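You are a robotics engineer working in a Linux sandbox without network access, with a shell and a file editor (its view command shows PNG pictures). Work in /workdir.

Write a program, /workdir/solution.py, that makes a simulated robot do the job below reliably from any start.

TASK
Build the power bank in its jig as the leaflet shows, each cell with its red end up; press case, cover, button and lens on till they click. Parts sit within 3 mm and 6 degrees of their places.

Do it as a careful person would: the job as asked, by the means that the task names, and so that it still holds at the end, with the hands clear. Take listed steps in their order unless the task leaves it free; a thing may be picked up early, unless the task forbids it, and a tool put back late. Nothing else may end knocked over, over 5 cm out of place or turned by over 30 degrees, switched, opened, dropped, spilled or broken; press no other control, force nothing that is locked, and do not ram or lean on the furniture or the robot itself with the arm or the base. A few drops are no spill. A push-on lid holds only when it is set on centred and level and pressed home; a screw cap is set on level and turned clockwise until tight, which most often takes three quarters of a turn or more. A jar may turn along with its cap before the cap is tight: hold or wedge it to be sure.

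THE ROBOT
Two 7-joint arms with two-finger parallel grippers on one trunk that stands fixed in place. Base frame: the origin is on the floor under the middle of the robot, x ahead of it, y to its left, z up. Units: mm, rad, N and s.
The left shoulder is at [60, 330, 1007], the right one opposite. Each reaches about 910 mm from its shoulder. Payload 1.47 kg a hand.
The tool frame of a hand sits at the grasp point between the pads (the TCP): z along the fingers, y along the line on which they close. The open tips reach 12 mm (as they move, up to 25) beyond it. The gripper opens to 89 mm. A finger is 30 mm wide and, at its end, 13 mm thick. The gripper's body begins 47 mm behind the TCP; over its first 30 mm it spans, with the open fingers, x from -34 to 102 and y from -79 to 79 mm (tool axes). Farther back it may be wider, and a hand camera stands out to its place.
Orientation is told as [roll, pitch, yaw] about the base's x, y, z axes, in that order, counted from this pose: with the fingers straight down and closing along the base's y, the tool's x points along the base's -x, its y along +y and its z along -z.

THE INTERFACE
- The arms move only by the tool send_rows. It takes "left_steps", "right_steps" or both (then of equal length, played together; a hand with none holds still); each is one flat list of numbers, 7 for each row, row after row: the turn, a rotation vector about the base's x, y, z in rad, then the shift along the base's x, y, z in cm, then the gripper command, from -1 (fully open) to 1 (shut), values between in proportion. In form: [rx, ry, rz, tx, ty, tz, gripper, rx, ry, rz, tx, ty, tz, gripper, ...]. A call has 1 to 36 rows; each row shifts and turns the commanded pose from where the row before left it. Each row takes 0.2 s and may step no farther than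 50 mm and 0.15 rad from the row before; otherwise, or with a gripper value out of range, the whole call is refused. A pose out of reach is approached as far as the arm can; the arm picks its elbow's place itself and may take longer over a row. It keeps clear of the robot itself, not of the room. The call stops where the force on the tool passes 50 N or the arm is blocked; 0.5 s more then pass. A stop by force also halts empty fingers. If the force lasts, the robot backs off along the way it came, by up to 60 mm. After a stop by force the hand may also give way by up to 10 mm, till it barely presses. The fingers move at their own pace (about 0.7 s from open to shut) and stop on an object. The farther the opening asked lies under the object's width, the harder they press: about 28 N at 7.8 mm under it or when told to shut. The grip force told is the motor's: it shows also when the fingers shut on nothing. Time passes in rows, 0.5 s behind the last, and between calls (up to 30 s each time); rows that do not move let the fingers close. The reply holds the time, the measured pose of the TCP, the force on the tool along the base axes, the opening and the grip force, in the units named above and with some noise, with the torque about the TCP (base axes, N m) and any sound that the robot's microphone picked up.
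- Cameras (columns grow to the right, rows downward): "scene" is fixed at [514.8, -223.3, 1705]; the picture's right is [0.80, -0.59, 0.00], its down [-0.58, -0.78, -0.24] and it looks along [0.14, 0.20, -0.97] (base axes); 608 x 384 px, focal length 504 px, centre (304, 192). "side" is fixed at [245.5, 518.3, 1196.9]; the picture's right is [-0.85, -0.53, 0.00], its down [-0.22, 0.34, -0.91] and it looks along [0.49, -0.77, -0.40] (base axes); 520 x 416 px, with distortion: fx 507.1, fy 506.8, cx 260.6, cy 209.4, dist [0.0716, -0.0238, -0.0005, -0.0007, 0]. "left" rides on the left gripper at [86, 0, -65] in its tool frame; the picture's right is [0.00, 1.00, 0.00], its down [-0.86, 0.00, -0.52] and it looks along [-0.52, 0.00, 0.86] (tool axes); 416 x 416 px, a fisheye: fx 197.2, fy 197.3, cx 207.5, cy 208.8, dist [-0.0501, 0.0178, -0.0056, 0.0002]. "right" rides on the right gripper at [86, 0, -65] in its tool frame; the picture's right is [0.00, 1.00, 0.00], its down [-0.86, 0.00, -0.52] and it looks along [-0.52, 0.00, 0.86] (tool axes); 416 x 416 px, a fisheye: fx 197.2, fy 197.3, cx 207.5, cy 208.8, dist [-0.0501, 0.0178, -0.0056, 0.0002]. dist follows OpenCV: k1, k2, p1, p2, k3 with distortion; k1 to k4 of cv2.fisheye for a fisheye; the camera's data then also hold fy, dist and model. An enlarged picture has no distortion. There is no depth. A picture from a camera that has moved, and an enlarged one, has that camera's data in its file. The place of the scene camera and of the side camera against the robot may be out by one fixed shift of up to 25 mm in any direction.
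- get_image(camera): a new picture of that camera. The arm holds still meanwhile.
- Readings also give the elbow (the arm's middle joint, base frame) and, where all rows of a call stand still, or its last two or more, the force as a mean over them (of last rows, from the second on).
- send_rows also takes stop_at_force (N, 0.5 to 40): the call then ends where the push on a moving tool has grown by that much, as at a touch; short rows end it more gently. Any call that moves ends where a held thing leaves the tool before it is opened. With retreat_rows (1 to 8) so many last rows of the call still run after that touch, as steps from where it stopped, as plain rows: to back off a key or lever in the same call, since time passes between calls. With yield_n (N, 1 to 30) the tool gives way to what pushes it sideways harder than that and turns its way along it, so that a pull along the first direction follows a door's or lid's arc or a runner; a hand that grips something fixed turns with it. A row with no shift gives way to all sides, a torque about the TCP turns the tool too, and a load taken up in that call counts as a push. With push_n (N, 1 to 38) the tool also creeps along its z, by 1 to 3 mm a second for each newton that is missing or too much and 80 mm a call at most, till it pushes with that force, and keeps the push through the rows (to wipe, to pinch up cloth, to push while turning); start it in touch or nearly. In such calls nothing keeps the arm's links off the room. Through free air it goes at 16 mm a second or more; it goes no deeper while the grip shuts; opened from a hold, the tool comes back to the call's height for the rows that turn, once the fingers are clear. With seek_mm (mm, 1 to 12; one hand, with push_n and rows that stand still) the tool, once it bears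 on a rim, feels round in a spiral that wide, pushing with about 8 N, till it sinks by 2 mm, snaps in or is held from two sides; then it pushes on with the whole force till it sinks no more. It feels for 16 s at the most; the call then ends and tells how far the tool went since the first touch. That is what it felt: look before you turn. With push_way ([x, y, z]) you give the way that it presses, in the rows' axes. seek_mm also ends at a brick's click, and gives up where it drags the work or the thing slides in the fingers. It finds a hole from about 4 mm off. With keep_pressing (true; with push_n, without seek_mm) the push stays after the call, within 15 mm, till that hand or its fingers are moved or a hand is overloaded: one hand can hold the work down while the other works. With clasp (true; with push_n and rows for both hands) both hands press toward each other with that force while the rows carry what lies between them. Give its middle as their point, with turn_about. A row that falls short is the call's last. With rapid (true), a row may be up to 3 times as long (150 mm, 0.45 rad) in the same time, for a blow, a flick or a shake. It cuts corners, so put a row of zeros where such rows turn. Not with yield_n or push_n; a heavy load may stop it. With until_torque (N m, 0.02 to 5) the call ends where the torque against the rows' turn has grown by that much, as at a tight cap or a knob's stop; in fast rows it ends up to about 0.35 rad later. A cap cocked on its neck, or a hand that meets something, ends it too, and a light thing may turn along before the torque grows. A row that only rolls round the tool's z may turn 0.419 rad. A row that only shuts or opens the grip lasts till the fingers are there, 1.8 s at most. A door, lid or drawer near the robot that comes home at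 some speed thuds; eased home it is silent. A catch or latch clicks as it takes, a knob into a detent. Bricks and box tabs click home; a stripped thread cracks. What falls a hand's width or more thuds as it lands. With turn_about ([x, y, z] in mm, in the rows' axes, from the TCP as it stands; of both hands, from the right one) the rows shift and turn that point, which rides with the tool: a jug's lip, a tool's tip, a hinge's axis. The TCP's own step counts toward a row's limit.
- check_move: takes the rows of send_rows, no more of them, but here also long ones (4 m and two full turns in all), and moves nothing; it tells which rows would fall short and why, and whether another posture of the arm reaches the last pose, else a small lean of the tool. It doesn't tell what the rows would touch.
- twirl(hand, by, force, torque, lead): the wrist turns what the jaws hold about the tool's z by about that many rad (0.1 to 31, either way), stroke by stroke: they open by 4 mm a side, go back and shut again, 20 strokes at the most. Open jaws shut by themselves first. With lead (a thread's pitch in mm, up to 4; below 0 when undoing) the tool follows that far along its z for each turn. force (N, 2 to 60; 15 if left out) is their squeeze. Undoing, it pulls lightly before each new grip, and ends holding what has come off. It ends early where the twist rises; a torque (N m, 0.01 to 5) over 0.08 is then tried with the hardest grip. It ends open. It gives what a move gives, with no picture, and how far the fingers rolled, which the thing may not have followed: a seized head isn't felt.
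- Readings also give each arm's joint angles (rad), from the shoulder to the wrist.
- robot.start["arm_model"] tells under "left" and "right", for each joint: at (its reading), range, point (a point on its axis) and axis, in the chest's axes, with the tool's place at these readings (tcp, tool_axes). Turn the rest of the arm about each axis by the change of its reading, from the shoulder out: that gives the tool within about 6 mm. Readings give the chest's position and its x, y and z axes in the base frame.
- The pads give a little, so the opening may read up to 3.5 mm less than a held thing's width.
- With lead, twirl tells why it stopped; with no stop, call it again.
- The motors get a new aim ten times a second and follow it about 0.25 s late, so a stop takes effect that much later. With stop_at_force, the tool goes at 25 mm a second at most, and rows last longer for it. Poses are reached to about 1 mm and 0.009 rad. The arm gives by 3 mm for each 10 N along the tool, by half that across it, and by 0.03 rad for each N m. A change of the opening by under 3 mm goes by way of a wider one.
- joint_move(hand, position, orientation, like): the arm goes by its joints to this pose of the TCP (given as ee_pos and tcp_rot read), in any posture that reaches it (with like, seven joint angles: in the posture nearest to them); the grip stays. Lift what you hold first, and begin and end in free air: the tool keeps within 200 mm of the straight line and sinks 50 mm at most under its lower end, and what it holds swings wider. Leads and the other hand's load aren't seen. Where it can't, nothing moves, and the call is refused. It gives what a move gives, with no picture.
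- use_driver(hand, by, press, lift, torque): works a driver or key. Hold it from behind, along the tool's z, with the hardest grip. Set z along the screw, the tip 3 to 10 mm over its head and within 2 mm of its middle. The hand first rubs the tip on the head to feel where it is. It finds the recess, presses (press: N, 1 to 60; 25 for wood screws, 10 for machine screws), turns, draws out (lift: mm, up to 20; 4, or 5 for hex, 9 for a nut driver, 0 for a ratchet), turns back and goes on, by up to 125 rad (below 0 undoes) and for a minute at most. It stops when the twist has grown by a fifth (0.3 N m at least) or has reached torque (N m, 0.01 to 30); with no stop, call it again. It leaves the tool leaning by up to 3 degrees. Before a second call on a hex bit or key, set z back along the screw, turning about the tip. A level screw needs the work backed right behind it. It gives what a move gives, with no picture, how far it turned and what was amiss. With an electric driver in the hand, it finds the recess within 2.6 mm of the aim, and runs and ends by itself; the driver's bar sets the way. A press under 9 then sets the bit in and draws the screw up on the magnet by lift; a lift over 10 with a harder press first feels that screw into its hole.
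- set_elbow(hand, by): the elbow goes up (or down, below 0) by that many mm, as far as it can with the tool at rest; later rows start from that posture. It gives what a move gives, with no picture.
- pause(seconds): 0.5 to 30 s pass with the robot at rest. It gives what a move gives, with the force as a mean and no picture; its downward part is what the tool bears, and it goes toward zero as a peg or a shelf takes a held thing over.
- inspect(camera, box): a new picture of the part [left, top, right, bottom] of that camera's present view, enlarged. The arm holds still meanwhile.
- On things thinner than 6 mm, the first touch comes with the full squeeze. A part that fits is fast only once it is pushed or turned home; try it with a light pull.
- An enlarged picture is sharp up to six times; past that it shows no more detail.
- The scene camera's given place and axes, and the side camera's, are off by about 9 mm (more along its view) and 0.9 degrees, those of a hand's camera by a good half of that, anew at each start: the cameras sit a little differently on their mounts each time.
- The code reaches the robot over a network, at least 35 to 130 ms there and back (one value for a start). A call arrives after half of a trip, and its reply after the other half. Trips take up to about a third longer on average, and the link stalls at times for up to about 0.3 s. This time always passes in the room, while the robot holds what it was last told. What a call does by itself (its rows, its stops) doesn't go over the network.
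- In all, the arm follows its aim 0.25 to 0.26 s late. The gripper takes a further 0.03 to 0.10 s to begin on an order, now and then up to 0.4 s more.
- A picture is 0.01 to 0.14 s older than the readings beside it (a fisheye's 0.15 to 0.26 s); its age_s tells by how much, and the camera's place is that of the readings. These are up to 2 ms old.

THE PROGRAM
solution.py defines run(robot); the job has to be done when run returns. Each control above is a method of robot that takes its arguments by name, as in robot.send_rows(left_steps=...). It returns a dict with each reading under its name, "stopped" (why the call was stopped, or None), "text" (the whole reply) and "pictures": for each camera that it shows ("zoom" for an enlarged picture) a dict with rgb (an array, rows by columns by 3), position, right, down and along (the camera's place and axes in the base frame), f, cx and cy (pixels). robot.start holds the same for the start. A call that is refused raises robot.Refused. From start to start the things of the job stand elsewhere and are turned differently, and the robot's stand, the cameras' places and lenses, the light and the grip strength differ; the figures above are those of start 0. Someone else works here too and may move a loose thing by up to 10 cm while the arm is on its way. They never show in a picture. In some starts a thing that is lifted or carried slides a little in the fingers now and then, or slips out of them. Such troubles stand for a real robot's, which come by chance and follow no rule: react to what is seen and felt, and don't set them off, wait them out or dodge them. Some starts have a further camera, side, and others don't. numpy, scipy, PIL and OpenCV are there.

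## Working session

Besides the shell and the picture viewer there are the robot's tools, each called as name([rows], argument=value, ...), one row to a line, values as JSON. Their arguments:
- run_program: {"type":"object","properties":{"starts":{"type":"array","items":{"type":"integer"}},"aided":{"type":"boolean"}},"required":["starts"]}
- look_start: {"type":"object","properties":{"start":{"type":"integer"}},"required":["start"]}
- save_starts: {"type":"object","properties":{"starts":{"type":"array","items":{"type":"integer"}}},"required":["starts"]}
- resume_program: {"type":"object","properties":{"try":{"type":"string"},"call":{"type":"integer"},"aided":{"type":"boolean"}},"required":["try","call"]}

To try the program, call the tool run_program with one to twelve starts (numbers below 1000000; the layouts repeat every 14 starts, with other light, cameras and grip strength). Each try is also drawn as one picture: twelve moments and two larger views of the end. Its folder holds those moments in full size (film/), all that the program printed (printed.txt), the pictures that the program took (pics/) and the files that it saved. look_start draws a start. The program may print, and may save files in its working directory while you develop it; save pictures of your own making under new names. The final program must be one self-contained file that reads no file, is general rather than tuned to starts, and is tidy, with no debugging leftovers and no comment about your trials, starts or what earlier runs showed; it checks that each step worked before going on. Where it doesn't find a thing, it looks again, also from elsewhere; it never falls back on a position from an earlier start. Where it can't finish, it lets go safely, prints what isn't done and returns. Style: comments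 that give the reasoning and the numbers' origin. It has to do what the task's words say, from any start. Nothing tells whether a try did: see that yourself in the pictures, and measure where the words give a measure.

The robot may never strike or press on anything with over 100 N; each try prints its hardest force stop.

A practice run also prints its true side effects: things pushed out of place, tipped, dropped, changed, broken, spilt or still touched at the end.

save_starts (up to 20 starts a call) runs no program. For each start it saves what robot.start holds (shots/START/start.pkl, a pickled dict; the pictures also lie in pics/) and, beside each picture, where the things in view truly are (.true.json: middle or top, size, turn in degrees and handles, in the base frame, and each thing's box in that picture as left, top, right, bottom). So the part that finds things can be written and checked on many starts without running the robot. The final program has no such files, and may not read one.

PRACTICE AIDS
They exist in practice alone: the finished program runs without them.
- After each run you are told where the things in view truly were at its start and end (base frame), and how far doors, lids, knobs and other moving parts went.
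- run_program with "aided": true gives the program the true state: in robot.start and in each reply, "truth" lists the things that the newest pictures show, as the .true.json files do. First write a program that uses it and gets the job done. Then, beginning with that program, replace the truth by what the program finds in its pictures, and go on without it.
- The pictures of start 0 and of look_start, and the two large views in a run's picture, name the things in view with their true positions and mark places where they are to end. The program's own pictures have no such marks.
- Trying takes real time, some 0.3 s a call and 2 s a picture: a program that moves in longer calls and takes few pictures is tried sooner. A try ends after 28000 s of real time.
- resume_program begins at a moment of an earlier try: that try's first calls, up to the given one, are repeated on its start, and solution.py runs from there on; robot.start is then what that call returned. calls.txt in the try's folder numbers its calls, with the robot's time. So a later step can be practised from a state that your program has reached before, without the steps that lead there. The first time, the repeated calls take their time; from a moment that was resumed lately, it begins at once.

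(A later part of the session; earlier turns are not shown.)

```bash
cd /workdir && cat src/25_gripper.py src/30_arm.py
```

```text
# ------------------------------------------------------------------------------------- gripper

WIDE_OPEN = 88.9


def tip_reach(opening):
    """How far the tips reach beyond the TCP: the fingers swing on 55 mm links (12 mm open, 25 at most)."""
    return np.sqrt(55.0 ** 2 - (opening / 2 - 9) ** 2) - 29.7


def finger_boxes(opening):
    """The fingers as (low, high) corners in the tool's frame: thin tip, thick shank, link."""
    tip, inner = tip_reach(opening), opening / 2
    boxes = []
    for half_width, thick, top, bottom in ((16, 6.3, tip - 8, tip), (16, 13, tip - 45, tip - 8), (12, 31, -50, tip - 42)):
        boxes.append((np.array([-half_width, inner, top]), np.array([half_width, inner + thick, bottom])))
        boxes.append((np.array([-half_width, -inner - thick, top]), np.array([half_width, -inner, bottom])))
    return boxes


def hand_boxes(opening):
    """The fingers, and behind them the knuckles, the body with the wrist, its cable box and the camera."""
    return finger_boxes(opening) + [(np.array(low, float), np.array(high, float)) for low, high in (
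        ((-9, -79, -85), (9, 79, -42)), ((-36, -50, -130), (36, 50, -47)), ((-48, -48, -250), (48, 48, -130)),
        ((-58, -18, -125), (-30, 18, -80)), ((30, -18, -105), (108, 18, -60)))]


@functools.lru_cache
def hand_points(opening):
    """Points 5 mm apart on the edges of the hand's boxes, for finding what it would touch."""
    points = []
    for low, high in hand_boxes(opening):
        for a, b in itertools.combinations(corners(low, high), 2):
            if np.count_nonzero(a - b) == 1:
                points.append(np.linspace(a, b, int(norm(a - b) / 5) + 2))
    return np.vstack(points)


def tool_pose(position, heading, lean=(0, 0, 0)):
    """Fingers down, the camera toward `heading`, then leaned by a level rotation vector (rad)."""
    return shift(*position) @ nudge(np.r_[0, 0, 0, lean]) @ turn('z', heading) @ turn('x', 180)


def lean_toward(azimuth, degrees):
    """The lean that swings the fingers' tips out toward that azimuth."""
    return np.radians(degrees) * np.array([np.sin(np.radians(azimuth)), -np.cos(np.radians(azimuth)), 0])


def lowest(T, opening):
    """The height of the tips' lowest point; their corners are rounded by 3 mm."""
    tips = np.vstack([corners(*box) for box in finger_boxes(opening)[:2]])
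    return carry(T, tips)[:, 2].min() + 3 * (abs(T[2, 0]) + abs(T[2, 2]) - 1)


class Grip:
    """A way to hold a part: the tool's pose in the part's frame, and the openings that go with it.

    The pads close on `width` at the place `at`, with the camera toward `heading`. The tool is pitched
    about the line on which they close, and the tips' lowest corner goes `depth` under that place.
    The opening asked is `squeeze` under the width, at about 3 N a mm. `feel`: go down till a touch.
    `early`: how far over its seat the part must be let go at the latest.
    """

    def __init__(self, heading, pitch, width, depth, squeeze, at=(0, 0, 0), room=5.0, cost=0.0, feel=False,
                 near=16.0, early=-3.0):
        self.heading, self.width, self.depth, self.at = heading, width, depth, np.array(at, float)
        self.feel, self.early = feel, early
        self.open, self.shut = min(WIDE_OPEN, width + 2 * room), max(0.0, width - squeeze)
        self.cost = cost + abs(pitch)
        # A pitched pad dips in with one corner only; the middle of what dips in belongs on `at`.
        # A round part is touched along one line, which is kept `near` that corner, where the hold is deep.
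        angle, side = np.radians(max(abs(pitch), 0.1)), 1 if pitch >= 0 else -1
        corner = depth + 3 * (np.sin(angle) + np.cos(angle) - 1)
        middle = (min(corner / np.tan(angle), 32 * np.cos(angle)) - corner * np.tan(angle)) / 2
        middle = min(middle, near) if pitch else 16.0
        self.pose = (shift(*at) @ level(0, 0, -corner, heading) @ shift(x=-side * middle) @ turn('y', -pitch)
                     @ turn('x', 180) @ shift(16 * side, 0, -tip_reach(width)))


def grips(headings, *sizes, pitches=range(-45, 46, 5), **details):
    return [Grip(heading, pitch, *sizes, **details) for heading in headings for pitch in pitches]


ACROSS, ALONG, ANY_WAY = (0, 180), (90, -90), range(0, 360, 30)


def plate_grips(headings, width, cost=0):
    """A thin plate gets a light squeeze, as a hard one makes it spring out; and as deep a hold as it allows."""
    return [grip for depth, extra in ((4.5, 0), (3.0, 12), (1.6, 30))
            for grip in grips(headings, width, depth, 3.2, room=3.5, cost=cost + extra)]


# Upright, the hand reaches 724 mm. Beyond that it must pitch outward, and so close along the far parts,
# which lie crosswise. Where a part is too long for that, it is held by something on it.
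GRIPS = {
    BLUE: plate_grips(ACROSS, 45),
    GREY: grips(ACROSS, 46, 10, 6),
    CELL: grips(ANY_WAY, 18.3, 9, 7, room=6, near=8, pitches=(0, -6, 6, -12, 12, -20, 20, -30, 30)),
    BLACK: grips(ACROSS, 46, 7, 6) + grips(ALONG, 46.5, 7.5, 5, at=(0, 0, 9), cost=50),  # by its pins
    RED: plate_grips(ALONG, 86) + plate_grips(ACROSS, 43, cost=10),
    YELLOW: plate_grips(ALONG, 86) + plate_grips(ACROSS, 43, cost=10),
    BOARD: grips(ALONG, 35, 6, 5, at=(-22.5, -10, 7.5), room=4) + plate_grips(ACROSS, 43, cost=30),  # by its ports
    CASE: grips(ACROSS, 53, 18, 8) + [grip for x in (-46.4, 46.4)  # by an end wall; the board stops the inner finger
                                      for grip in grips(ALONG, 3.2, 13, 8, at=(x, 0, 0), cost=40, early=13)],
    COVER: grips(ACROSS, 53, 2.5, 3.2, room=3.5) + grips(  # by the outer slot and the other end
        ALONG, 73.6, 2.3, 3.2, at=(11.2, -10.3, 0), room=3.5, feel=True, pitches=(-40, -35, -30, 30, 35, 40)),
    # Their heads are 5 mm thick, and the tips must not stand out below them.
    BUTTON: grips(ANY_WAY, 12.8, 3.0, 7, room=3.5, near=6),
    LENS: grips(ANY_WAY, 18, 4.0, 6, room=3.5, near=6)}

# The case is pushed home by its long walls, the others with shut fingers on top, clear of their neighbours.
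PRESSES = {CASE: grips(ACROSS, 53, 18, 9, pitches=(0,)), **{
    shape: grips(ALONG, 0, 0, 0, at=(x, 0, 0), room=0, pitches=(0,)) for shape, x in ((COVER, -5), (BUTTON, 0), (LENS, 0))}}

# ----------------------------------------------------------------------------------------- arm

class Arm:
    """One arm with its gripper and camera."""

    LONGEST = 641.0   # shoulder to wrist; the arm model gives 649 with the elbow straight
    TWIST = 138.0     # the last joint turns 175 degrees either way, and the elbow's swing takes up to 35

    def __init__(self, robot, side, sounds):
        self.robot, self.side, self.sounds = robot, side, sounds
        self.sign = 1 if side == 'left' else -1
        self.shoulder = np.array(robot.start['chest position']) + (60, 330 * self.sign, 0)
        self.gains = np.ones(3, np.float32)
        self.read(robot.start)
        self.aim, self.doubt, self.grip = self.tool, 0.5, WIDE_OPEN  # doubt: the variance of the aim
        picture = robot.start['pictures'][side]
        self.mount = inverse(self.tool) @ View(picture).camera
        self.lens = np.array([[picture['f'], 0, picture['cx']], [0, picture['fy'], picture['cy']], [0, 0, 1]])
        self.distortion, self.frame = np.array(picture['dist'], float), np.array(picture['rgb'].shape[1::-1])

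    def read(self, reply):
        self.reply = reply
        self.sounds += re.findall('snap|click|pop', str(reply.get('heard')))
        axes = Rotation.from_euler('xyz', reply[self.side + '_tcp_rot']).as_matrix() @ np.diag([-1.0, 1, -1])
        self.tool = pose(reply[self.side + '_ee_pos'], axes)
        self.squeeze = reply[self.side + '_finger_force']
        self.opening, self.force = reply[self.side + '_opening'], np.array(reply[self.side + '_force'])

    def azimuth(self, position):
        out = position[:2] - self.shoulder[:2]
        return np.degrees(np.arctan2(out[1], out[0]))

    def bearing(self, T, twist=0.0):
        """Heading and lean of a tool pose. The last joint is in its middle when the camera points away
        from the shoulder, so headings are counted on from there and never cross the joint's stop."""
        lean = unit(np.cross((0, 0, -1), T[:3, 2])) * np.arccos(np.clip(-T[2, 2], -1, 1))
        camera_side = Rotation.from_rotvec(-lean).apply(T[:3, 0])
        middle = self.azimuth(T[:3, 3]) + twist
        return middle + wrap(np.degrees(np.arctan2(camera_side[1], camera_side[0])) - middle), lean

    def heading(self):
        return self.bearing(self.aim, self.sign * np.degrees(self.reply[self.side + '_joint angles'][6]))[0]

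    def stretch(self, T):
        """The wrist's centre lies 247 mm behind the TCP and 76 mm to the shoulder's side (arm model)."""
        back = self.shoulder - T[:3, 3] + 247 * T[:3, 2]
        return norm(back - 76 * unit(back - (back @ T[:3, 2]) * T[:3, 2]))

    def reaches(self, T):
        return self.stretch(T) <= self.LONGEST and abs(self.bearing(T)[0] - self.azimuth(T[:3, 3])) <= self.TWIST

    def within_reach(self, T):
        """The same pose, drawn toward the shoulder as far as need be."""
        for _ in range(3):
            T = shift(*(unit(self.shoulder[:2] - T[:2, 3]) * max(0.0, self.stretch(T) - self.LONGEST - 1))) @ T
        return T

    def path(self, targets, pace):
        """Poses on straight lines through the targets, `pace` mm and 0.14 rad apart at most."""
        poses, heading, lean = [self.aim], self.heading(), self.bearing(self.aim)[1]
        for target in targets:
            start = poses[-1][:3, 3]
            new_heading, new_lean = self.bearing(target)
            swing = np.radians(abs(new_heading - heading)) + norm(new_lean - lean)
            count = int(np.ceil(max(norm(target[:3, 3] - start) / pace, swing / 0.14, 1e-6)))
            for t in np.arange(1, count + 1) / count:
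                poses.append(self.within_reach(tool_pose(
                    start + t * (target[:3, 3] - start), heading + t * (new_heading - heading), lean + t * (new_lean - lean))))
            heading, lean = new_heading, new_lean
        return poses

    def send(self, poses, **options):
        command = float(np.clip(1 - 2 * self.grip / WIDE_OPEN, -1, 1))
        rows = []
        for a, b in zip(poses, poses[1:]):
            rows += [*Rotation.from_matrix(b[:3, :3] @ a[:3, :3].T).as_rotvec(), *(b - a)[:3, 3] / 10, command]
        self.read(self.robot.send_rows(**{self.side + '_steps': [float(v) for v in rows]}, **options))

    def move(self, *targets, pace=40.0, force=None):
        """Goes through the poses at `pace` mm a row. With `force` it stops at a touch and returns False.

        Rows are steps from the commanded pose, which no reading shows. The tool comes to rest some 1 mm
        from it after a fast move and 0.45 mm after a slow one, so `aim` is a weighted mean of readings."""
        poses = self.path(targets, pace)
        length = sum(gap(a, b) for a, b in zip(poses, poses[1:]))
        poses.append(poses[-1])
        for first in range(0, len(poses) - 1, 36):
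            leg = poses[first:first + 37]
            self.send(leg, **({'stop_at_force': force} if force else {}))
            self.aim, stopped = leg[-1], self.reply['stopped'] or ''
            if 'as was asked' in stopped:  # the command stays on its line, as far along as the tool got
                self.rest_on(min(leg, key=lambda T: gap(T, self.tool)), unit((leg[-1] - leg[0])[:3, 3]))
                return False
            if stopped:
                self.aim, self.doubt = self.tool, 0.3
                raise Miss(f'the {self.side} arm {stopped}')
        miss = six_of(inverse(self.aim) @ self.tool)
        if norm(miss[:3]) > 7 + 0.3 * norm(self.force) or norm(miss[3:]) > 0.05:  # it gives 0.3 mm a newton
            self.aim, self.doubt = self.tool, 9.0
            raise Miss(f'the {self.side} arm fell short by {norm(miss[:3]):.0f} mm')
        if length > 2.5 and norm(self.force) < 2.5:
            gain = self.doubt / (self.doubt + (0.2 if pace <= 5 and length > 8 else 1.2))
            self.aim, self.doubt = self.aim @ nudge(miss * gain), (1 - gain) * self.doubt + 0.012
        return True

    def rest_on(self, T, way):
        self.aim = shift(*way * (way @ (self.tool - T)[:3, 3])) @ T
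        self.doubt = max(self.doubt, 0.3)

    def settle(self, target, tolerance=0.6):
        """Comes to the pose slowly, and works off what is left of the sideways error. False at a touch."""
        if not self.move(target, pace=3, force=6):
            return False
        for _ in range(3):
            error = (self.tool - target)[:2, 3]
            if norm(error) < tolerance:
                break
            self.move(shift(*-0.7 * error) @ self.aim)
        return True

    def wound_up(self):
        """As the arm works its elbow drifts round, and the first joint with it, toward its stop."""
        return abs(self.reply[self.side + '_joint angles'][2]) > 0.8

    def unwind(self, T):
        """Goes to the pose by the joints, in the posture with the elbow on top."""
        azimuth = self.azimuth(T[:3, 3])
        like = [-self.sign * np.radians(azimuth), 0.4, 0, 1.7, 0, 1.2, self.sign * np.radians(self.bearing(T)[0] - azimuth)]
        angles = Rotation.from_matrix(T[:3, :3] @ np.diag([-1.0, 1, -1])).as_euler('xyz')
        self.read(self.robot.joint_move(hand=self.side, position=T[:3, 3].tolist(), orientation=angles.tolist(),
                                        like=[float(angle) for angle in like]))
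        self.aim, self.doubt = self.tool, 0.5

    def set_opening(self, opening):
        self.grip = opening
        self.send([self.aim] * 2)

    def pause(self, seconds=0.5):
        self.read(self.robot.pause(seconds=seconds))

    def picture(self, points):
        """An enlarged picture that takes in the points."""
        self.pause()  # the picture is up to 0.26 s older than the readings, so the arm must have settled
        local = carry(inverse(self.tool @ self.mount), points)
        flat = np.clip(local[:, :2] / np.maximum(local[:, 2:], 10), -1.5, 1.5)
        # The picture takes in the undistorted corners of the box, so the box is the one inside them.
        bent = cv2.fisheye.distortPoints(corners(flat.min(0), flat.max(0))[None], self.lens, self.distortion)[0]
        low = np.minimum((bent[:2, 0].max(), bent[::2, 1].max()), self.frame - 50)
        high = np.maximum((bent[2:, 0].min(), bent[1::2, 1].min()), low + 30)
        picture = self.robot.inspect(camera=self.side, box=[float(v) for v in (*low, *high)])['pictures']['zoom']
        view = View(picture, self.tool, self.opening)
        view.camera, view.gains = self.tool @ self.mount, self.gains
        return view

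    def calibrate(self, views, tops):
        """Finds the camera's colour cast from the mat, and how it really sits on the hand: only with the
        true mounting do all the pictures agree on where the cells' red ends are. Gives those places."""
        tone = np.median([np.median(t[likeness(t, tones(MAT), 0.08, 0.7) > 0.4], axis=0)
                          for t in (tones(view.rgb[::4, ::4]) for view in views)], axis=0) - tones(MAT)
        self.gains = np.exp(-np.array([tone[0], 0, tone[1]]) + (tone[0] + tone[1]) / 3).astype(np.float32)
        correction = np.zeros(6)
        for reach in (16, 4):
            seen = []
            for view in views:
                view.gains = self.gains
                for number, top in enumerate(tops):
                    for score, T in search(view, CELL, top, reach):
                        T, quality = fit([view], CELL, T, (3, 3, 0.2, 0.1, 0.1, 0.1))
                        if score > 0.4 and quality > 0.8:
                            seen.append((view, number, view.project(T[:3, 3]), gap(view.camera, T) / view.f))

            def misses(unknowns):
                for view in views:
                    view.camera = view.tool @ self.mount @ nudge(unknowns[:6])
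                places = unknowns[6:].reshape(-1, 3)
                # The weak pull toward the first guess only settles what the pictures leave open.
                return np.concatenate([(view.project(places[number]) - pixel) * scale for view, number, pixel, scale in seen]
                                      + [unknowns[:6] * (0.01, 0.01, 0.01, 3, 3, 3), 0.002 * (places - tops).ravel()])

            unknowns = np.r_[correction, tops.ravel()]
            for robust in (2.0, 0.2):
                unknowns = least_squares(misses, unknowns, x_scale='jac', loss='cauchy', f_scale=robust).x
            miss = np.median(abs(misses(unknowns)[:2 * len(seen)])) if seen else np.inf
            correction, tops = unknowns[:6], unknowns[6:].reshape(-1, 3)
        print(f'{self.side} camera: {len(seen)} sightings agree to {miss:.2f} mm')
        if len(seen) < 20 or miss > 0.4:
            raise Failure(f'the {self.side} camera could not be calibrated')
        self.mount = self.mount @ nudge(correction)
        return tops
```

```bash
cd /workdir && cat src/40_bench.py
```

```text
# --------------------------------------------------------------------------------------- bench

class Thing:
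    """A part and where it was last seen. It is `aloft` if that is on the work in the jig."""

    def __init__(self, shape, T):
        self.shape, self.pose, self.aloft = shape, T, False

    @property
    def place(self):
        return self.pose[:3, 3]

    def points(self, margin=0.0):
        half = self.shape.size[:2] / 2 + margin
        return carry(self.pose, corners((*-half, -min(self.shape.height, 12)), (*half, self.shape.rise)))

    def distance(self, points):
        """How far the points are from it. The hand comes from above, so it reaches down to the mat."""
        local = carry(inverse(self.pose), points)
        return np.maximum(self.shape.body.distance(local[:, :2]), local[:, 2] - self.shape.rise)


def leeway(shape, aloft=False):
    """How a part may lie, for `fit`. On the mat only the plates may be askew, and a cell is 3.5 mm lower
    there than in its rack."""
    if shape.round:
        return 6, 6, 3 if aloft or shape is CELL else 0.5, 0.1, 0.1, 0.1
    return (6, 6, 5, 15, 8, 10) if aloft or shape in PLATES else (6, 6, 0.3, 0.2, 0.2, 10)


def around(centre, half, height=0.0):
    return np.asarray(centre) + corners((-half, -half, -height), (half, half, 0))


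class Bench:
    """Finds the parts and keeps track of them."""

    def __init__(self, robot):
        self.robot, self.sounds = robot, []
        self.right, self.left = self.arms = [Arm(robot, side, self.sounds) for side in ('right', 'left')]
        self.mat = 740.0     # a usual bench height, only till the cameras have measured it
        self.middle = None   # of the mat
        self.things = []     # what lies on the mat, or is in the way there
        self.built = []      # the parts in their places
        self.active = None

    # -- getting about

    def use(self, arm):
        """Only one arm is over the bench at a time."""
        if self.active not in (None, arm):
            self.park(self.active)
        self.active = arm
        if arm.wound_up():
            # Such a move may sink by 50 mm, and is done well above everything.
            arm.move(shift(z=70) @ self.over(arm, arm.aim))
            azimuth = arm.azimuth(self.middle)
            place = np.r_[arm.shoulder[:2] + 520 * unit(self.middle[:2] - arm.shoulder[:2]), self.mat + 210]
            arm.unwind(tool_pose(place, azimuth + np.clip(arm.heading() - azimuth, -100, 100)))

    def park(self, arm):
        place = np.r_[arm.shoulder[:2] + (340, 90 * arm.sign), self.mat + 230]
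        self.travel(arm, tool_pose(place, arm.azimuth(place) + np.clip(wrap(arm.heading()), -100, 100)))

    def over(self, arm, T, load=()):
        """The pose raised till the hand and its load pass over everything: the highest thing is the
        finished power bank, at 104 mm."""
        hand = np.vstack([corners(*box) for box in hand_boxes(arm.grip)] + list(load))
        return shift(z=max(0.0, self.mat + 112 - carry(T, hand)[:, 2].min())) @ T

    def travel(self, arm, target, load=(), pace=40.0):
        arm.move(self.over(arm, arm.aim, load), self.over(arm, target, load), target, pace=pace)

    def viewpoint(self, arm, spot, distance, heading=None, lean=None, aside=0.0):
        """A pose in reach whose camera is about `distance` from the spot and looks down on it as squarely
        as can be, with the hand turned as little as can be from `heading`."""
        azimuth = arm.azimuth(spot)
        heading = arm.heading() if heading is None else heading
        options = []
        for twist in (wrap(heading - azimuth), *range(-120, 121, 20)):
            for tilt in range(0, 50, 5) if lean is None else (lean,):
                # The camera looks 31 degrees toward the fingers, which hide what lies beyond about 35.
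                for angle in np.radians((0, 10, 20)):
                    sight = (86 - distance * np.sin(angle), aside, distance * np.cos(angle) - 65)
                    T = tool_pose(spot, azimuth + twist, lean_toward(azimuth, tilt)) @ shift(*-np.array(sight))
                    T = self.over(arm, T)
                    if abs(arm.bearing(T)[0] - arm.azimuth(T[:3, 3])) <= arm.TWIST:
                        slant = np.degrees(np.arccos(unit((T @ arm.mount)[:3, 3] - spot)[2]))
                        cost = slant + 0.6 * tilt - 1.1 * np.degrees(angle) + 0.4 * abs(azimuth + twist - heading)
                        options.append((cost + 20 * max(0.0, arm.stretch(T) - arm.LONGEST + 3), T))
        return min(options, key=lambda option: option[0])[1]

    def go_and_see(self, arm, points, distance, heading=None, lean=None, aside=0.0):
        self.use(arm)
        self.travel(arm, self.viewpoint(arm, np.mean(points, axis=0), distance, heading, lean, aside))
        return arm.picture(points)

    def two_views(self, arm, points):
        """Pictures from two sides, which together tell heights."""
        heading, azimuth = arm.heading(), arm.azimuth(np.mean(points, axis=0))
        return [self.go_and_see(arm, points, 150, heading + twist * (1 if azimuth > heading else -1)) for twist in (0, 120)]

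    # -- the first look round

    def find_mat(self):
        """The pink mat's middle, from the scene camera; good to some 50 mm."""
        view = View(self.robot.start['pictures']['scene'])
        pink = likeness(tones(cv2.blur(view.rgb, (3, 3))), tones(MAT), 0.08, 0.7) > 0.4
        labels, count = ndimage.label(ndimage.binary_closing(ndimage.binary_opening(pink), iterations=4))
        if not count:
            return np.r_[self.right.shoulder[0] + 600, 0, self.mat]
        pixels = np.argwhere(labels == np.bincount(labels.ravel())[1:].argmax() + 1)[:, ::-1]
        return np.percentile(view.on_plane(pixels, self.mat), [2, 98], axis=0).mean(0)

    def find_cells(self, middle):
        best = []
        for step in ((0, 0), (0, -90), (0, 90), (-80, 0), (80, 0)):
            centre = middle + (*step, LIES[CELL])
            view = self.go_and_see(self.right, around(centre, 140), 290, self.right.azimuth(centre) + 90)
            found = [T[:3, 3] for score, T in search(view, CELL, centre, 170, count=8) if score > 0.5]
            best = max(best, found, key=len)
            if len(best) == 8:
                break
        if len(best) < 4:
            raise Failure('the cells were not found')
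        return np.array(best)

    def calibrate(self, arm, tops):
        """Calibrates a hand's camera on the cells, seen with the hand turned and leaned in several ways."""
        centre = tops.mean(0)
        azimuth, side = arm.azimuth(centre), -arm.sign
        points = np.vstack([around(top, 25) for top in tops])
        views = [self.go_and_see(arm, points, distance, azimuth + side * twist, lean, aside) for twist, distance, lean, aside in (
            (115, 170, None, 60), (90, 170, 35, -60), (30, 260, None, 0), (0, 160, 20, 70), (0, 160, 20, -70),
            (-50, 150, None, 0), (-90, 190, 35, 60), (-120, 170, None, -60))]
        return arm.calibrate(views, tops)

    def all(self, shape):
        return [thing for thing in self.things if thing.shape is shape]

    def scan(self, view, shapes, centre, reach):
        """Looks for each of the shapes in one picture and adds what it finds to the things. Parts are
        alike in size, so the best matches get their places first. Gives the shapes not found."""
        found = [(score, T, shape) for shape in dict.fromkeys(shapes)
                 for score, T in search(view, shape, np.r_[centre[:2], self.mat + LIES[shape]], reach,
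                                        count=12 if shape is CELL else 6)]
        missing = list(shapes)
        for score, T, shape in sorted(found, key=lambda item: -item[0]):
            if shape in missing and score > 0.42 and not self.taken(T):
                exact, quality = fit([view], shape, T, leeway(shape))
                if score + 0.4 * quality > 0.72:
                    self.things.append(Thing(shape, exact if quality > 0.5 else T))
                    missing.remove(shape)
        return missing

    def taken(self, T):
        """Whether a known part lies at that place."""
        return any(thing.shape in LIES and thing.shape.body.distance(carry(inverse(thing.pose), T[:3, 3])[:2]) < 4
                   for thing in self.things + self.built)

    def survey(self, shapes, near=None):
        """Finds the shapes: first round `near`, then over the whole mat, then quarter by quarter."""
        areas = [] if near is None else [(near, 130, 280, None)]
        areas += [(self.middle, 230, 390, 0)]
        areas += [(self.middle + (x, y, 0), 130, 280, twist) for twist in (0, 100)
                  for x, y in ((-75, -120), (75, -120), (75, 120), (-75, 120))]
        for centre, reach, distance, twist in areas:
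            centre = np.r_[centre[:2], self.mat]
            arm = self.nearer(centre) if reach < 200 else self.right
            heading = None if twist is None else arm.azimuth(centre) + twist
            shapes = self.scan(self.go_and_see(arm, around(centre, reach), distance, heading), shapes, centre, reach)
            if not shapes:
                return
        raise Failure('not found: ' + ', '.join(shape.name for shape in shapes))

    def nearer(self, place):
        return min(self.arms, key=lambda arm: norm(place - arm.shoulder))

    def first_look(self):
        self.middle = self.find_mat()
        self.park(self.left)
        tops = self.calibrate(self.right, self.find_cells(self.middle))
        tops = (tops + self.calibrate(self.left, tops)) / 2
        self.mat = np.median(tops[:, 2]) - LIES[CELL]
        self.things = [Thing(CELL, shift(*top)) for top in tops]
        self.survey([shape for shape in LIES if shape is not CELL] + [CELL] * (8 - len(tops)))
        self.things += [Thing(COLLAR, shift(*cell.place[:2], self.mat + 18)) for cell in self.all(CELL)]
        self.things.append(Thing(BRACKETS, shift(z=12) @ self.all(JIG)[0].pose))

    # -- close looks

    def measure(self, thing, views, reach=0.0):
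        """Takes the thing's pose from the pictures, if they show it within `reach` of where it was."""
        shape, guess = thing.shape, thing.pose
        height = guess[2, 3] if thing.aloft else self.mat + LIES[shape]
        if reach:
            yaws = yaw_of(guess) + ((0,) if shape.round else np.arange(-15, 16, 7.5))
            rivals = [other for other in self.things + self.built if other is not thing and other.shape in LIES and other.shape.round]
            matches = [T for score, T in search(views[-1], shape, np.r_[guess[:2, 3], height], reach, yaws, count=4)
                       if score > 0.35 and not (shape.round and any(norm(T[:2, 3] - other.place[:2]) < 9 for other in rivals))]
            if not matches:
                return False
            guess = matches[0]
        rest = level(*guess[:2, 3], height, yaw_of(guess))
        exact, quality = fit(views, shape, rest, leeway(shape, thing.aloft), start=guess)
        if quality > 0.5:
            thing.pose = exact
        return quality > 0.5

    def locate(self, thing, arm=None):
        """Measures a part on the mat from above; if it has gone, finds it again. Gives the picture."""
        for attempt in range(4):
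            eye = arm or self.nearer(thing.place)
            azimuth = eye.azimuth(thing.place)
            heading = azimuth + 70 * np.sign(azimuth - eye.heading()) if attempt % 2 else None
            view = self.go_and_see(eye, thing.points(14), 170, heading)
            if self.measure(thing, [view], reach=12):
                return view
            self.refind(thing)
        raise Failure(f'the {thing.shape.name} could not be measured')

    def refind(self, thing):
        self.things.remove(thing)
        self.survey([thing.shape], thing.place)
        thing.pose = self.things.pop().pose
        self.things.append(thing)

    def review(self):
        """Looks at all the loose parts again."""
        for thing in [thing for thing in self.things if thing.shape in GRIPS and not thing.aloft]:
            self.locate(thing)

    def clearance(self, T, opening, things):
        """How near the hand at that pose comes to the things, or its body to the mat."""
        points = carry(T, hand_points(round(opening)))
        body = points[hand_points(round(opening))[:, 2] < -20, 2].min() - self.mat - 8
        points = points[points[:, 2] < self.mat + 115]
        return min([body] + [thing.distance(points).min() for thing in things if len(points)])
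```

```bash
cd /workdir && cat src/50_handling.py src/60_job.py
```

```text
# ------------------------------------------------------------------------------------ handling

class Seat:
    """Where a part belongs. It first meets its guides `entry` mm over that pose. The finger tips must
    stay above the height `floor`, and clear of the things `beside` it."""

    def __init__(self, shape, T, entry, floor=0.0, beside=()):
        self.shape, self.pose, self.entry, self.floor, self.beside = shape, T, entry, floor, list(beside)

    def poses(self):
        return [self.pose @ turn('z', yaw) for yaw in range(0, 360, max(self.shape.period, 30))]

    def release(self, place, grip):
        """How far over its seat the part must be let go, with the tool at `place` when it is seated."""
        return max(self.floor + 0.8 - lowest(place, grip.width), grip.early)

    def holds(self, T):
        """Whether a part at that pose sits in its place, with some margin to the task's 6 degrees."""
        twist = 0.0 if self.shape.round else wrap(yaw_of(T) - yaw_of(self.pose), self.shape.period)
        return gap(T, self.pose) < 3 and np.hypot(twist, tilt_of(T)) < 4


class Hold:
    """A part in a hand, or about to be: `pose` is the part's in the tool's frame."""

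    def __init__(self, arm, thing, grip, goal):
        self.arm, self.thing, self.grip, self.goal, self.pose = arm, thing, grip, goal, inverse(grip.pose)

    def tool_for(self, T):
        return T @ inverse(self.pose)

    def load(self):
        shape = self.thing.shape
        half = shape.size[:2] / 2
        return [carry(self.pose, corners((*-half, -(65 if shape is CELL else shape.height)), (*half, 0)))]

    def firm(self):
        return self.arm.squeeze > 2 and max(self.grip.shut + 1.2, self.grip.width - 3.5) < self.arm.opening < self.grip.width + 3


class Handler(Bench):
    """Picks parts up and sets them down."""

    holding = None

    def clicked(self):
        """A catch snaps as it takes, and pops if it comes off again."""
        return self.sounds[-1] in ('snap', 'click')

    def plan(self, thing, seat):
        """The easiest hold that is in reach and clear of the other things at both ends."""
        options, floor = [], max(self.mat - 1, seat.floor if thing.aloft else 0)
        for grip, arm in itertools.product(GRIPS[thing.shape], self.arms):
            pick = thing.pose @ grip.pose
            if not (arm.reaches(pick) and arm.reaches(shift(z=35) @ pick)) or lowest(pick, grip.width) < floor:
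                continue
            for goal in seat.poses():
                place = goal @ grip.pose
                if arm.reaches(place) and arm.reaches(shift(z=seat.entry + 20) @ place):
                    cost = grip.cost + 0.3 * tilt_of(pick) + 0.1 * abs(arm.bearing(pick)[0] - arm.bearing(place)[0])
                    cost += 0.5 * max(0.0, arm.stretch(pick) - 625) + (8 if arm is not self.active else 0)
                    options.append((cost, Hold(arm, thing, grip, goal), pick, place))
        others = [other for other in self.things if other is not thing]
        at_seat = [other for other in others if other.shape not in (JIG, BRACKETS)] + seat.beside
        at_pick = at_seat if thing.aloft else others + self.built
        best = (np.inf, None)
        for cost, hold, pick, place in sorted(options, key=lambda option: option[0]):
            if cost > best[0]:
                break
            grip = hold.grip
            place = shift(z=max(0.0, seat.release(place, grip))) @ place
            room = min(self.clearance(T, opening, things) for opening in (grip.open, grip.width)
                       for T, things in ((pick, at_pick), (place, at_seat)))
            if room > 1:
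                best = min(best, (cost + 6 * max(0.0, 6 - room), hold), key=lambda option: option[0])
        return best[1]

    def descend(self, arm, target):
        """Goes to a pose near the mat; among the things, which may have been moved, it feels its way."""
        safe = shift(z=max(0.0, self.mat + 80 - lowest(target, arm.grip))) @ target
        self.travel(arm, safe)
        if gap(safe, target) > 0 and not arm.move(target, pace=5, force=6):
            self.back_off(arm)

    def back_off(self, arm):
        arm.move(self.over(arm, arm.aim), pace=10)
        self.review()
        raise Miss('something was in the way of the hand')

    def pick(self, hold, views, recheck):
        arm, thing, grip = hold.arm, hold.thing, hold.grip
        self.use(arm)
        arm.grip = grip.open
        clear = grip.depth + thing.shape.rise - grip.at[2]  # the tips are then level with the part's top
        self.descend(arm, shift(z=clear + 12) @ thing.pose @ grip.pose)
        close_view, before = arm.picture(thing.points(8)), thing.pose
        if not self.measure(thing, [close_view]) or gap(before, thing.pose) > 3:
            thing.pose = before
            if recheck:
                raise Miss(f'the {thing.shape.name} is not where it was seen')
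        elif views:
            self.measure(thing, views + [close_view])
        target = thing.pose @ grip.pose
        # The tips come down in an arc as they close. Where they must graze the mat, or sit in a slot, they
        # feel for it first; then they rise by a little less than the arc, so that they end in touch.
        arc = (tip_reach(grip.width) - tip_reach(grip.open)) * -target[2, 2]
        feel = grip.feel or lowest(target, grip.width) < self.mat + 1.2
        if not arm.settle(shift(z=clear + 2) @ target):
            self.back_off(arm)
        if not arm.move(shift(z=-arc - 2 if feel else 0) @ target, pace=0.8 if feel else 2, force=2.5 if feel else 3.5):
            if grip.depth - arc - (arm.tool - target)[2, 3] < 0.7:
                raise Miss(f'a finger landed on the {thing.shape.name}')
            arm.move(shift(z=max(0.0, arc - 0.5)) @ arm.aim)
        arm.set_opening(grip.shut)
        print('  closed', arm.opening, arm.squeeze, arm.force, 'off', (arm.tool - target)[:3, 3])  # DEV
        hold.pose = inverse(arm.tool) @ thing.pose
        if not hold.firm():
            raise Miss(f'the fingers did not get the {thing.shape.name}')
        self.holding = hold
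        arm.move(shift(z=25 if thing.shape is CELL else 12) @ arm.aim, pace=5)

    def look_in_hand(self, hold):
        """Measures how the part sits in the fingers; it may have slid or tipped on the way."""
        arm, shape = hold.arm, hold.thing.shape
        view = arm.picture(Thing(shape, arm.tool @ hold.pose).points(12))
        if not hold.firm():
            raise Miss(f'the {shape.name} slipped out of the fingers')
        # For a round part one picture can't tell a slide along the pads from one up or down them, which is
        # the way that its weight and the closing fingers move it. Its x is turned along the pads for that.
        along = turn('z', hold.grip.heading if shape.round else 0)
        guess = view.tool @ hold.pose @ along
        give = (0.25, 3, 3, 0.1, 0.1, 0.1) if shape.round else (4, 4, 2, 8, 8, 6)
        exact, quality = fit([view], shape, guess, give)
        if quality < 0.7:
            pivot = view.tool @ shift(z=tip_reach(hold.grip.width) - hold.grip.depth / 2)
            for sink, tip in itertools.product((0, 3, 6, -3), (0,) if shape.round else (0, -7, 7, -14, 14)):
                moved = shift(z=-sink) @ pivot @ turn('y', tip) @ inverse(pivot) @ guess
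                T, share = fit([view], shape, moved, give)
                if share > quality + 0.1:
                    exact, quality = T, share
        d = six_of(inverse(guess) @ exact); print('  in hand q %.2f' % quality, d[:3], np.degrees(d[3:]), arm.opening, arm.squeeze)  # DEV
        if quality > 0.4:
            hold.pose = inverse(view.tool) @ exact @ inverse(along)

    def set_down(self, hold, seat):
        """Lowers the part into its guides as far as the fingers can go. If it meets an edge, it is lifted,
        looked at and tried again, a little to one side after the first times. Tells whether it went in."""
        arm, edge = hold.arm, seat.entry
        snaps = seat.shape in PRESSES
        self.travel(arm, shift(z=edge + 16) @ hold.tool_for(hold.goal), hold.load(), pace=30)
        for aside in [(0, 0)] * 2 + [(0.9, 0), (-0.9, 0), (0, 0.9), (0, -0.9), (0, 0)]:
            self.look_in_hand(hold)
            place = hold.tool_for(shift(*aside) @ hold.goal)
            release = seat.release(place, hold.grip)
            free = arm.settle(shift(z=max(edge + 2, release)) @ place)
            # The first 4 mm decide, and go slowly so that a touch is a light one. The catches take some 5 N.
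            for height, pace, force in ((edge - 4, 1, 7 if snaps else 3.5), (release, 2 if edge < 30 else 4, 7)):
                height = max(height, release)
                if free and (arm.aim - place)[2, 3] > height + 0.5 and not (snaps and self.clicked()):
                    free = arm.move(shift(z=height) @ place, pace=pace, force=force)
            height = (arm.tool - place)[2, 3]
            print('  set', aside, 'release %.1f' % release, 'at', (arm.tool - place)[:3, 3], arm.force, free)  # DEV
            if free or height < max(release + 1.5, min(2.6, seat.entry - 1)) or snaps and self.clicked():
                return True
            edge = max(height, min(seat.entry, 10))
            arm.move(shift(z=edge + 6) @ place, pace=5)
        return False

    def let_go(self, aloft):
        """Opens the fingers and takes them off the part."""
        hold, self.holding = self.holding, None
        arm, thing = hold.arm, hold.thing
        thing.pose, thing.aloft = arm.tool @ hold.pose, aloft
        arm.set_opening(hold.grip.open)
        arm.move(shift(z=hold.grip.depth + 12) @ arm.aim, pace=5)

    def put_back(self):
        """Sets the part down where it was taken from."""
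        hold = self.holding
        arm, thing, hold.goal = hold.arm, hold.thing, hold.thing.pose
        if not self.set_down(hold, Seat(thing.shape, hold.goal, 14 if thing.shape is CELL else 4)):
            arm.move(hold.tool_for(hold.goal), pace=2, force=3.5)
        self.let_go(thing.aloft)

    def press(self, thing, forces):
        """Presses the part down with each of the forces in turn, till it clicks."""
        arm, heard = self.right, len(self.sounds)
        self.use(arm)
        grip = min(PRESSES[thing.shape], key=lambda grip: abs(arm.bearing(thing.pose @ grip.pose)[0] - arm.azimuth(thing.place)))
        target, arm.grip = level(*thing.place, yaw_of(thing.pose)) @ grip.pose, grip.open
        self.travel(arm, shift(z=grip.depth + 18) @ target)
        arm.settle(shift(z=grip.depth + 5) @ target)
        if grip.width:
            if not arm.move(target, pace=2, force=3.5):
                raise Miss(f'a finger landed on the {thing.shape.name}')
            arm.set_opening(grip.shut)
        for force in forces:
            if len(self.sounds) == heard:  # the arm gives by 9 mm under 30 N
                arm.move(shift(z=-13) @ target, pace=1, force=force)
                print('  press', force, (arm.tool - target)[:3, 3], arm.force)  # DEV
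        arm.set_opening(grip.open)
        arm.move(shift(z=grip.depth + 15) @ target, pace=5)

    def flatten(self, thing):
        """Pushes a plate that lies askew, with an edge on the mat, back up onto its 7 mm ribs."""
        tilt, half = np.radians(tilt_of(thing.pose)), thing.shape.size[:2] / 2
        slope = thing.pose[2, :2]
        axis = int(abs(slope[1]) > abs(slope[0]))
        frame = level(*thing.place[:2], self.mat, yaw_of(thing.pose)) @ turn('z', 90 * axis + (0 if slope[axis] > 0 else 180))
        # The rib's edge is 7 / sin(tilt) from the plate's; the plate's middle is to end 10 mm past it.
        stroke = np.clip(7 / np.sin(tilt) - half[axis] + 10, 10, 30)
        others = [other for other in self.things + self.built if other is not thing]
        options = []
        for grip, arm in itertools.product(grips(ACROSS + ALONG, 0, 1.6, 0), self.arms):
            tips = carry(grip.pose, hand_points(0))
            start = frame @ shift(-half[axis] * np.cos(tilt) - tips[tips[:, 2] < 3, 0].max() - 3, 0, 1.6) @ grip.pose
            end = shift(*frame[:3, 0] * (stroke + 3)) @ start
            if arm.reaches(start) and arm.reaches(end) and arm.reaches(shift(z=35) @ start):
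                room = min(self.clearance(T, 0, others) for T in (start, end))
                if room > 1:  # the flat of a finger pushes straighter than its edge
                    options.append((grip.cost - 15 * abs(grip.pose[0, 1]) + 6 * max(0.0, 6 - room), arm, start, end))
        if not options:
            raise Failure(f'the {thing.shape.name} lies askew where no finger gets at it')
        _, arm, start, end = min(options, key=lambda option: option[0])
        self.use(arm)
        arm.grip = 0.0
        self.descend(arm, shift(z=4) @ start)
        arm.move(shift(z=-3) @ start, pace=0.8, force=2.5)
        print('  flatten: touch', (arm.tool - start)[:3, 3], arm.force, 'stroke', stroke)  # DEV
        arm.move(shift(*(end - start)[:3, 3]) @ arm.aim, pace=2.5, force=8)
        print('  flatten: end', (arm.tool - end)[:3, 3], arm.force)  # DEV
        thing.pose = shift(*frame[:3, 0] * stroke) @ thing.pose
        arm.move(shift(*frame[:3, 0] * -3) @ arm.aim, shift(*frame[:2, 0] * -3, 20) @ arm.aim, pace=5)

# ----------------------------------------------------------------------------------------- job

class Builder(Handler):
    """Takes the leaflet's steps in their order."""

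    def install(self, seat):
        """Puts a part in its place, and gives its pose as seen there afterwards."""
        shape, troubles = seat.shape, 0
        thing = min(self.all(shape), key=lambda thing: norm(thing.place - self.right.shoulder))
        self.sounds.append(shape.name)  # what was heard before was another part's
        mark(self, seat)  # DEV
        for _ in range(12):
            try:
                if thing.aloft and self.is_home(thing, seat):
                    self.things.remove(thing)
                    self.built.append(thing)
                    return level(*thing.place, yaw_of(thing.pose))
                self.bring(thing, seat, troubles)
            except Miss as miss:
                print(f'{miss}; trying again')
                troubles += 1
                self.recover()
        raise Failure(f'the {shape.name} could not be put in')

    def bring(self, thing, seat, troubles):
        """Takes the part from where it lies to its seat, or else lays it flat for that."""
        shape, seen_at = thing.shape, thing.pose
        known = thing.aloft or shape is CELL and not troubles  # the cells were measured for the calibration
        views = [] if known else [self.locate(thing)]
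        hold = self.plan(thing, seat)
        if not thing.aloft and tilt_of(thing.pose) > 3 and (not hold or hold.grip.depth < 2):
            return self.flatten(thing)
        if not hold:
            raise Failure(f'no hand gets at the {shape.name}')
        print('  plan', hold.arm.side, 'cost', hold.grip.cost, 'w', hold.grip.width, 'depth', hold.grip.depth, 'tilt %.0f' % tilt_of(thing.pose @ hold.grip.pose), show(thing.pose))  # DEV
        self.pick(hold, views, recheck=not troubles or gap(seen_at, thing.pose) > 2)
        if not self.set_down(hold, seat):
            raise Miss(f'the {shape.name} would not go into its place')
        self.let_go(aloft=True)

    def recover(self):
        """Empties the hand and takes it up."""
        arm, hold = self.active, self.holding
        try:
            if hold and hold.firm():
                self.put_back()
        except Miss:
            if hold.firm():  # then it goes straight down on whatever is there
                arm.move(shift(z=self.mat - arm.aim[2, 3]) @ arm.aim, pace=4, force=3.5)
        if self.holding:
            self.holding, hold.thing.pose = None, arm.tool @ hold.pose
            self.note_fall(hold.thing, norm(hold.thing.place[:2] - self.all(JIG)[0].place[:2]) < 70)
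        arm.set_opening(min(WIDE_OPEN, max(arm.grip, arm.opening + 5)))
        arm.move(self.over(arm, arm.aim), pace=15)

    def note_fall(self, thing, aloft):
        thing.pose, thing.aloft = level(*thing.place[:2], self.mat + LIES[thing.shape], yaw_of(thing.pose)), aloft

    def is_home(self, thing, seat):
        """Whether the part sits in its place and, if it has catches, has clicked; it is pressed if need be."""
        if not self.sits(thing, seat):
            return False
        if thing.shape not in PRESSES or self.clicked():
            return True
        self.press(thing, (7, 13, 20, 30))
        return self.sits(thing, seat) and self.clicked()

    def sits(self, thing, seat):
        """Looks whether the part is in its place. If not, its pose is measured from two sides; if it isn't
        seen on the work at all, it is taken to have fallen on the mat."""
        arm, shape, left_at = self.active, thing.shape, thing.pose
        thing.pose = goal = min(seat.poses(), key=lambda T: abs(wrap(yaw_of(T) - yaw_of(left_at))))
        close = shape is CELL and gap(arm.tool, goal) < 60  # from over a cell's place the camera sees it well
        view = arm.picture(thing.points(14)) if close else self.go_and_see(arm, thing.points(12), 150)
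        found = self.measure(thing, [view], reach=4 if shape.round else 0)
        off = six_of(inverse(goal) @ thing.pose); print('  check', found, off[:3], np.degrees(off[3:]), 'z over mat %.1f' % (thing.place[2] - self.mat))  # DEV
        if found and seat.holds(thing.pose):  # at its known height the picture tells its place more exactly
            rest = level(*thing.place[:2], goal[2, 3], yaw_of(thing.pose))
            thing.pose = fit([view], shape, rest, (3, 3, 0.2, 0.3, 0.3, 0.1 if shape.round else 4))[0]
            print('   at', show(thing.pose), (thing.pose - goal)[:3, 3])  # DEV
            return True
        views = self.two_views(arm, Thing(shape, shift(z=8) @ goal).points(30))
        for height, reach in itertools.product((0, 4, 9, 15, 22, 30), (0, 25)):
            thing.pose = shift(z=height) @ goal
            if self.measure(thing, views, reach):
                off = six_of(inverse(goal) @ thing.pose); print('  check 2', height, reach, off[:3], np.degrees(off[3:]))  # DEV
                return seat.holds(thing.pose)
        print(f'the {shape.name} is not on the work; looking for it')
        thing.pose = left_at
        self.note_fall(thing, False)
        return False

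    def cell_tops(self, spacer):
        """The middle and direction of the eight red ends."""
        guesses = [spacer @ shift(*at, 43.2) for at in CELL_PLACES]
        views = self.two_views(self.active, np.vstack([around(T[:3, 3], 16) for T in guesses]))
        cells = [thing for thing in self.built if thing.shape is CELL]
        for cell, guess in zip(cells, guesses):
            if not self.measure(cell, views, reach=4) or gap(cell.pose, guess) > 3.5:
                raise Failure('a cell does not stand in its place')
        tops = np.array([cell.place for cell in cells])
        along = np.array(CELL_PLACES)[:, 0] @ tops
        return level(*tops.mean(0), np.degrees(np.arctan2(along[1], along[0])))

    def upright(self, T, height):
        """The level pose at that height over the mat. The leaflet is drawn from the robot's side, with the
        ports to the left: a part's x points to the right."""
        return level(*T[:2, 3], self.mat + height, wrap(yaw_of(T) + 90, 180) - 90)

    def steps(self):
        """Each part is set by the one under it, as seen in its place. The heights come from the parts' sizes."""
        jig, rim = self.all(JIG)[0], self.mat + 19.6  # of the tray, which lies in the jig already
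        self.locate(jig, self.right)
        self.install(Seat(BLUE, self.upright(jig.pose, 13.2), 8.2, rim))
        grey = self.upright(self.install(Seat(GREY, self.upright(jig.pose, 35.4), 6.4, rim)), 35.4)
        for at in CELL_PLACES:
            self.install(Seat(CELL, grey @ shift(*at, 43.2), 22, self.mat + 79))
        pins = self.upright(self.install(Seat(BLACK, self.upright(self.cell_tops(grey), 79.4), 10.2)), 79.4)
        for shape, height in ((RED, 1.8), (YELLOW, 3.6), (BOARD, 5.4)):
            self.install(Seat(shape, pins @ shift(z=height), 10.8 - height, pins[2, 3]))
        case = self.install(Seat(CASE, pins @ shift(z=14.8), 59.5))  # the black spacer is its tightest fit
        cover = self.upright(self.install(Seat(COVER, self.upright(case, 96.6), 4)), 96.6)
        for shape, at in ((BUTTON, BUTTON_PLACE), (LENS, LENS_PLACE)):  # each has a 3 mm stem under its head
            top = level(*carry(cover, (*at, LIES[shape] - 3)))
            self.install(Seat(shape, top, 3, beside=[thing for thing in self.built if thing.shape is BUTTON]))
        if 'pop' in self.sounds:  # there is no telling whose catch that was
            for thing in self.built[-3:]:
                self.press(thing, (20,))

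    def withdraw(self):
        """Sets down what the hand holds, and takes it clear of the work."""
        if self.active:
            self.recover()
            self.park(self.active)


def run(robot):
    robot = Spy(robot)  # DEV
    builder = Builder(robot)
    try:
        builder.first_look()
        builder.steps()
        print('The power bank is built.')
    except (Failure, robot.Refused) as trouble:
        traceback.print_exc()  # DEV
        done = [thing.shape for thing in builder.built]
        left = [shape.name for shape in GRIPS if done.count(shape) < (8 if shape is CELL else 1)]
        print(f'Stopped: {trouble}. Not done: {", ".join(left)}.')
    try:
        builder.withdraw()
    except (Failure, robot.Refused) as trouble:
        print(f'The hand could not be taken clear: {trouble}.')
```

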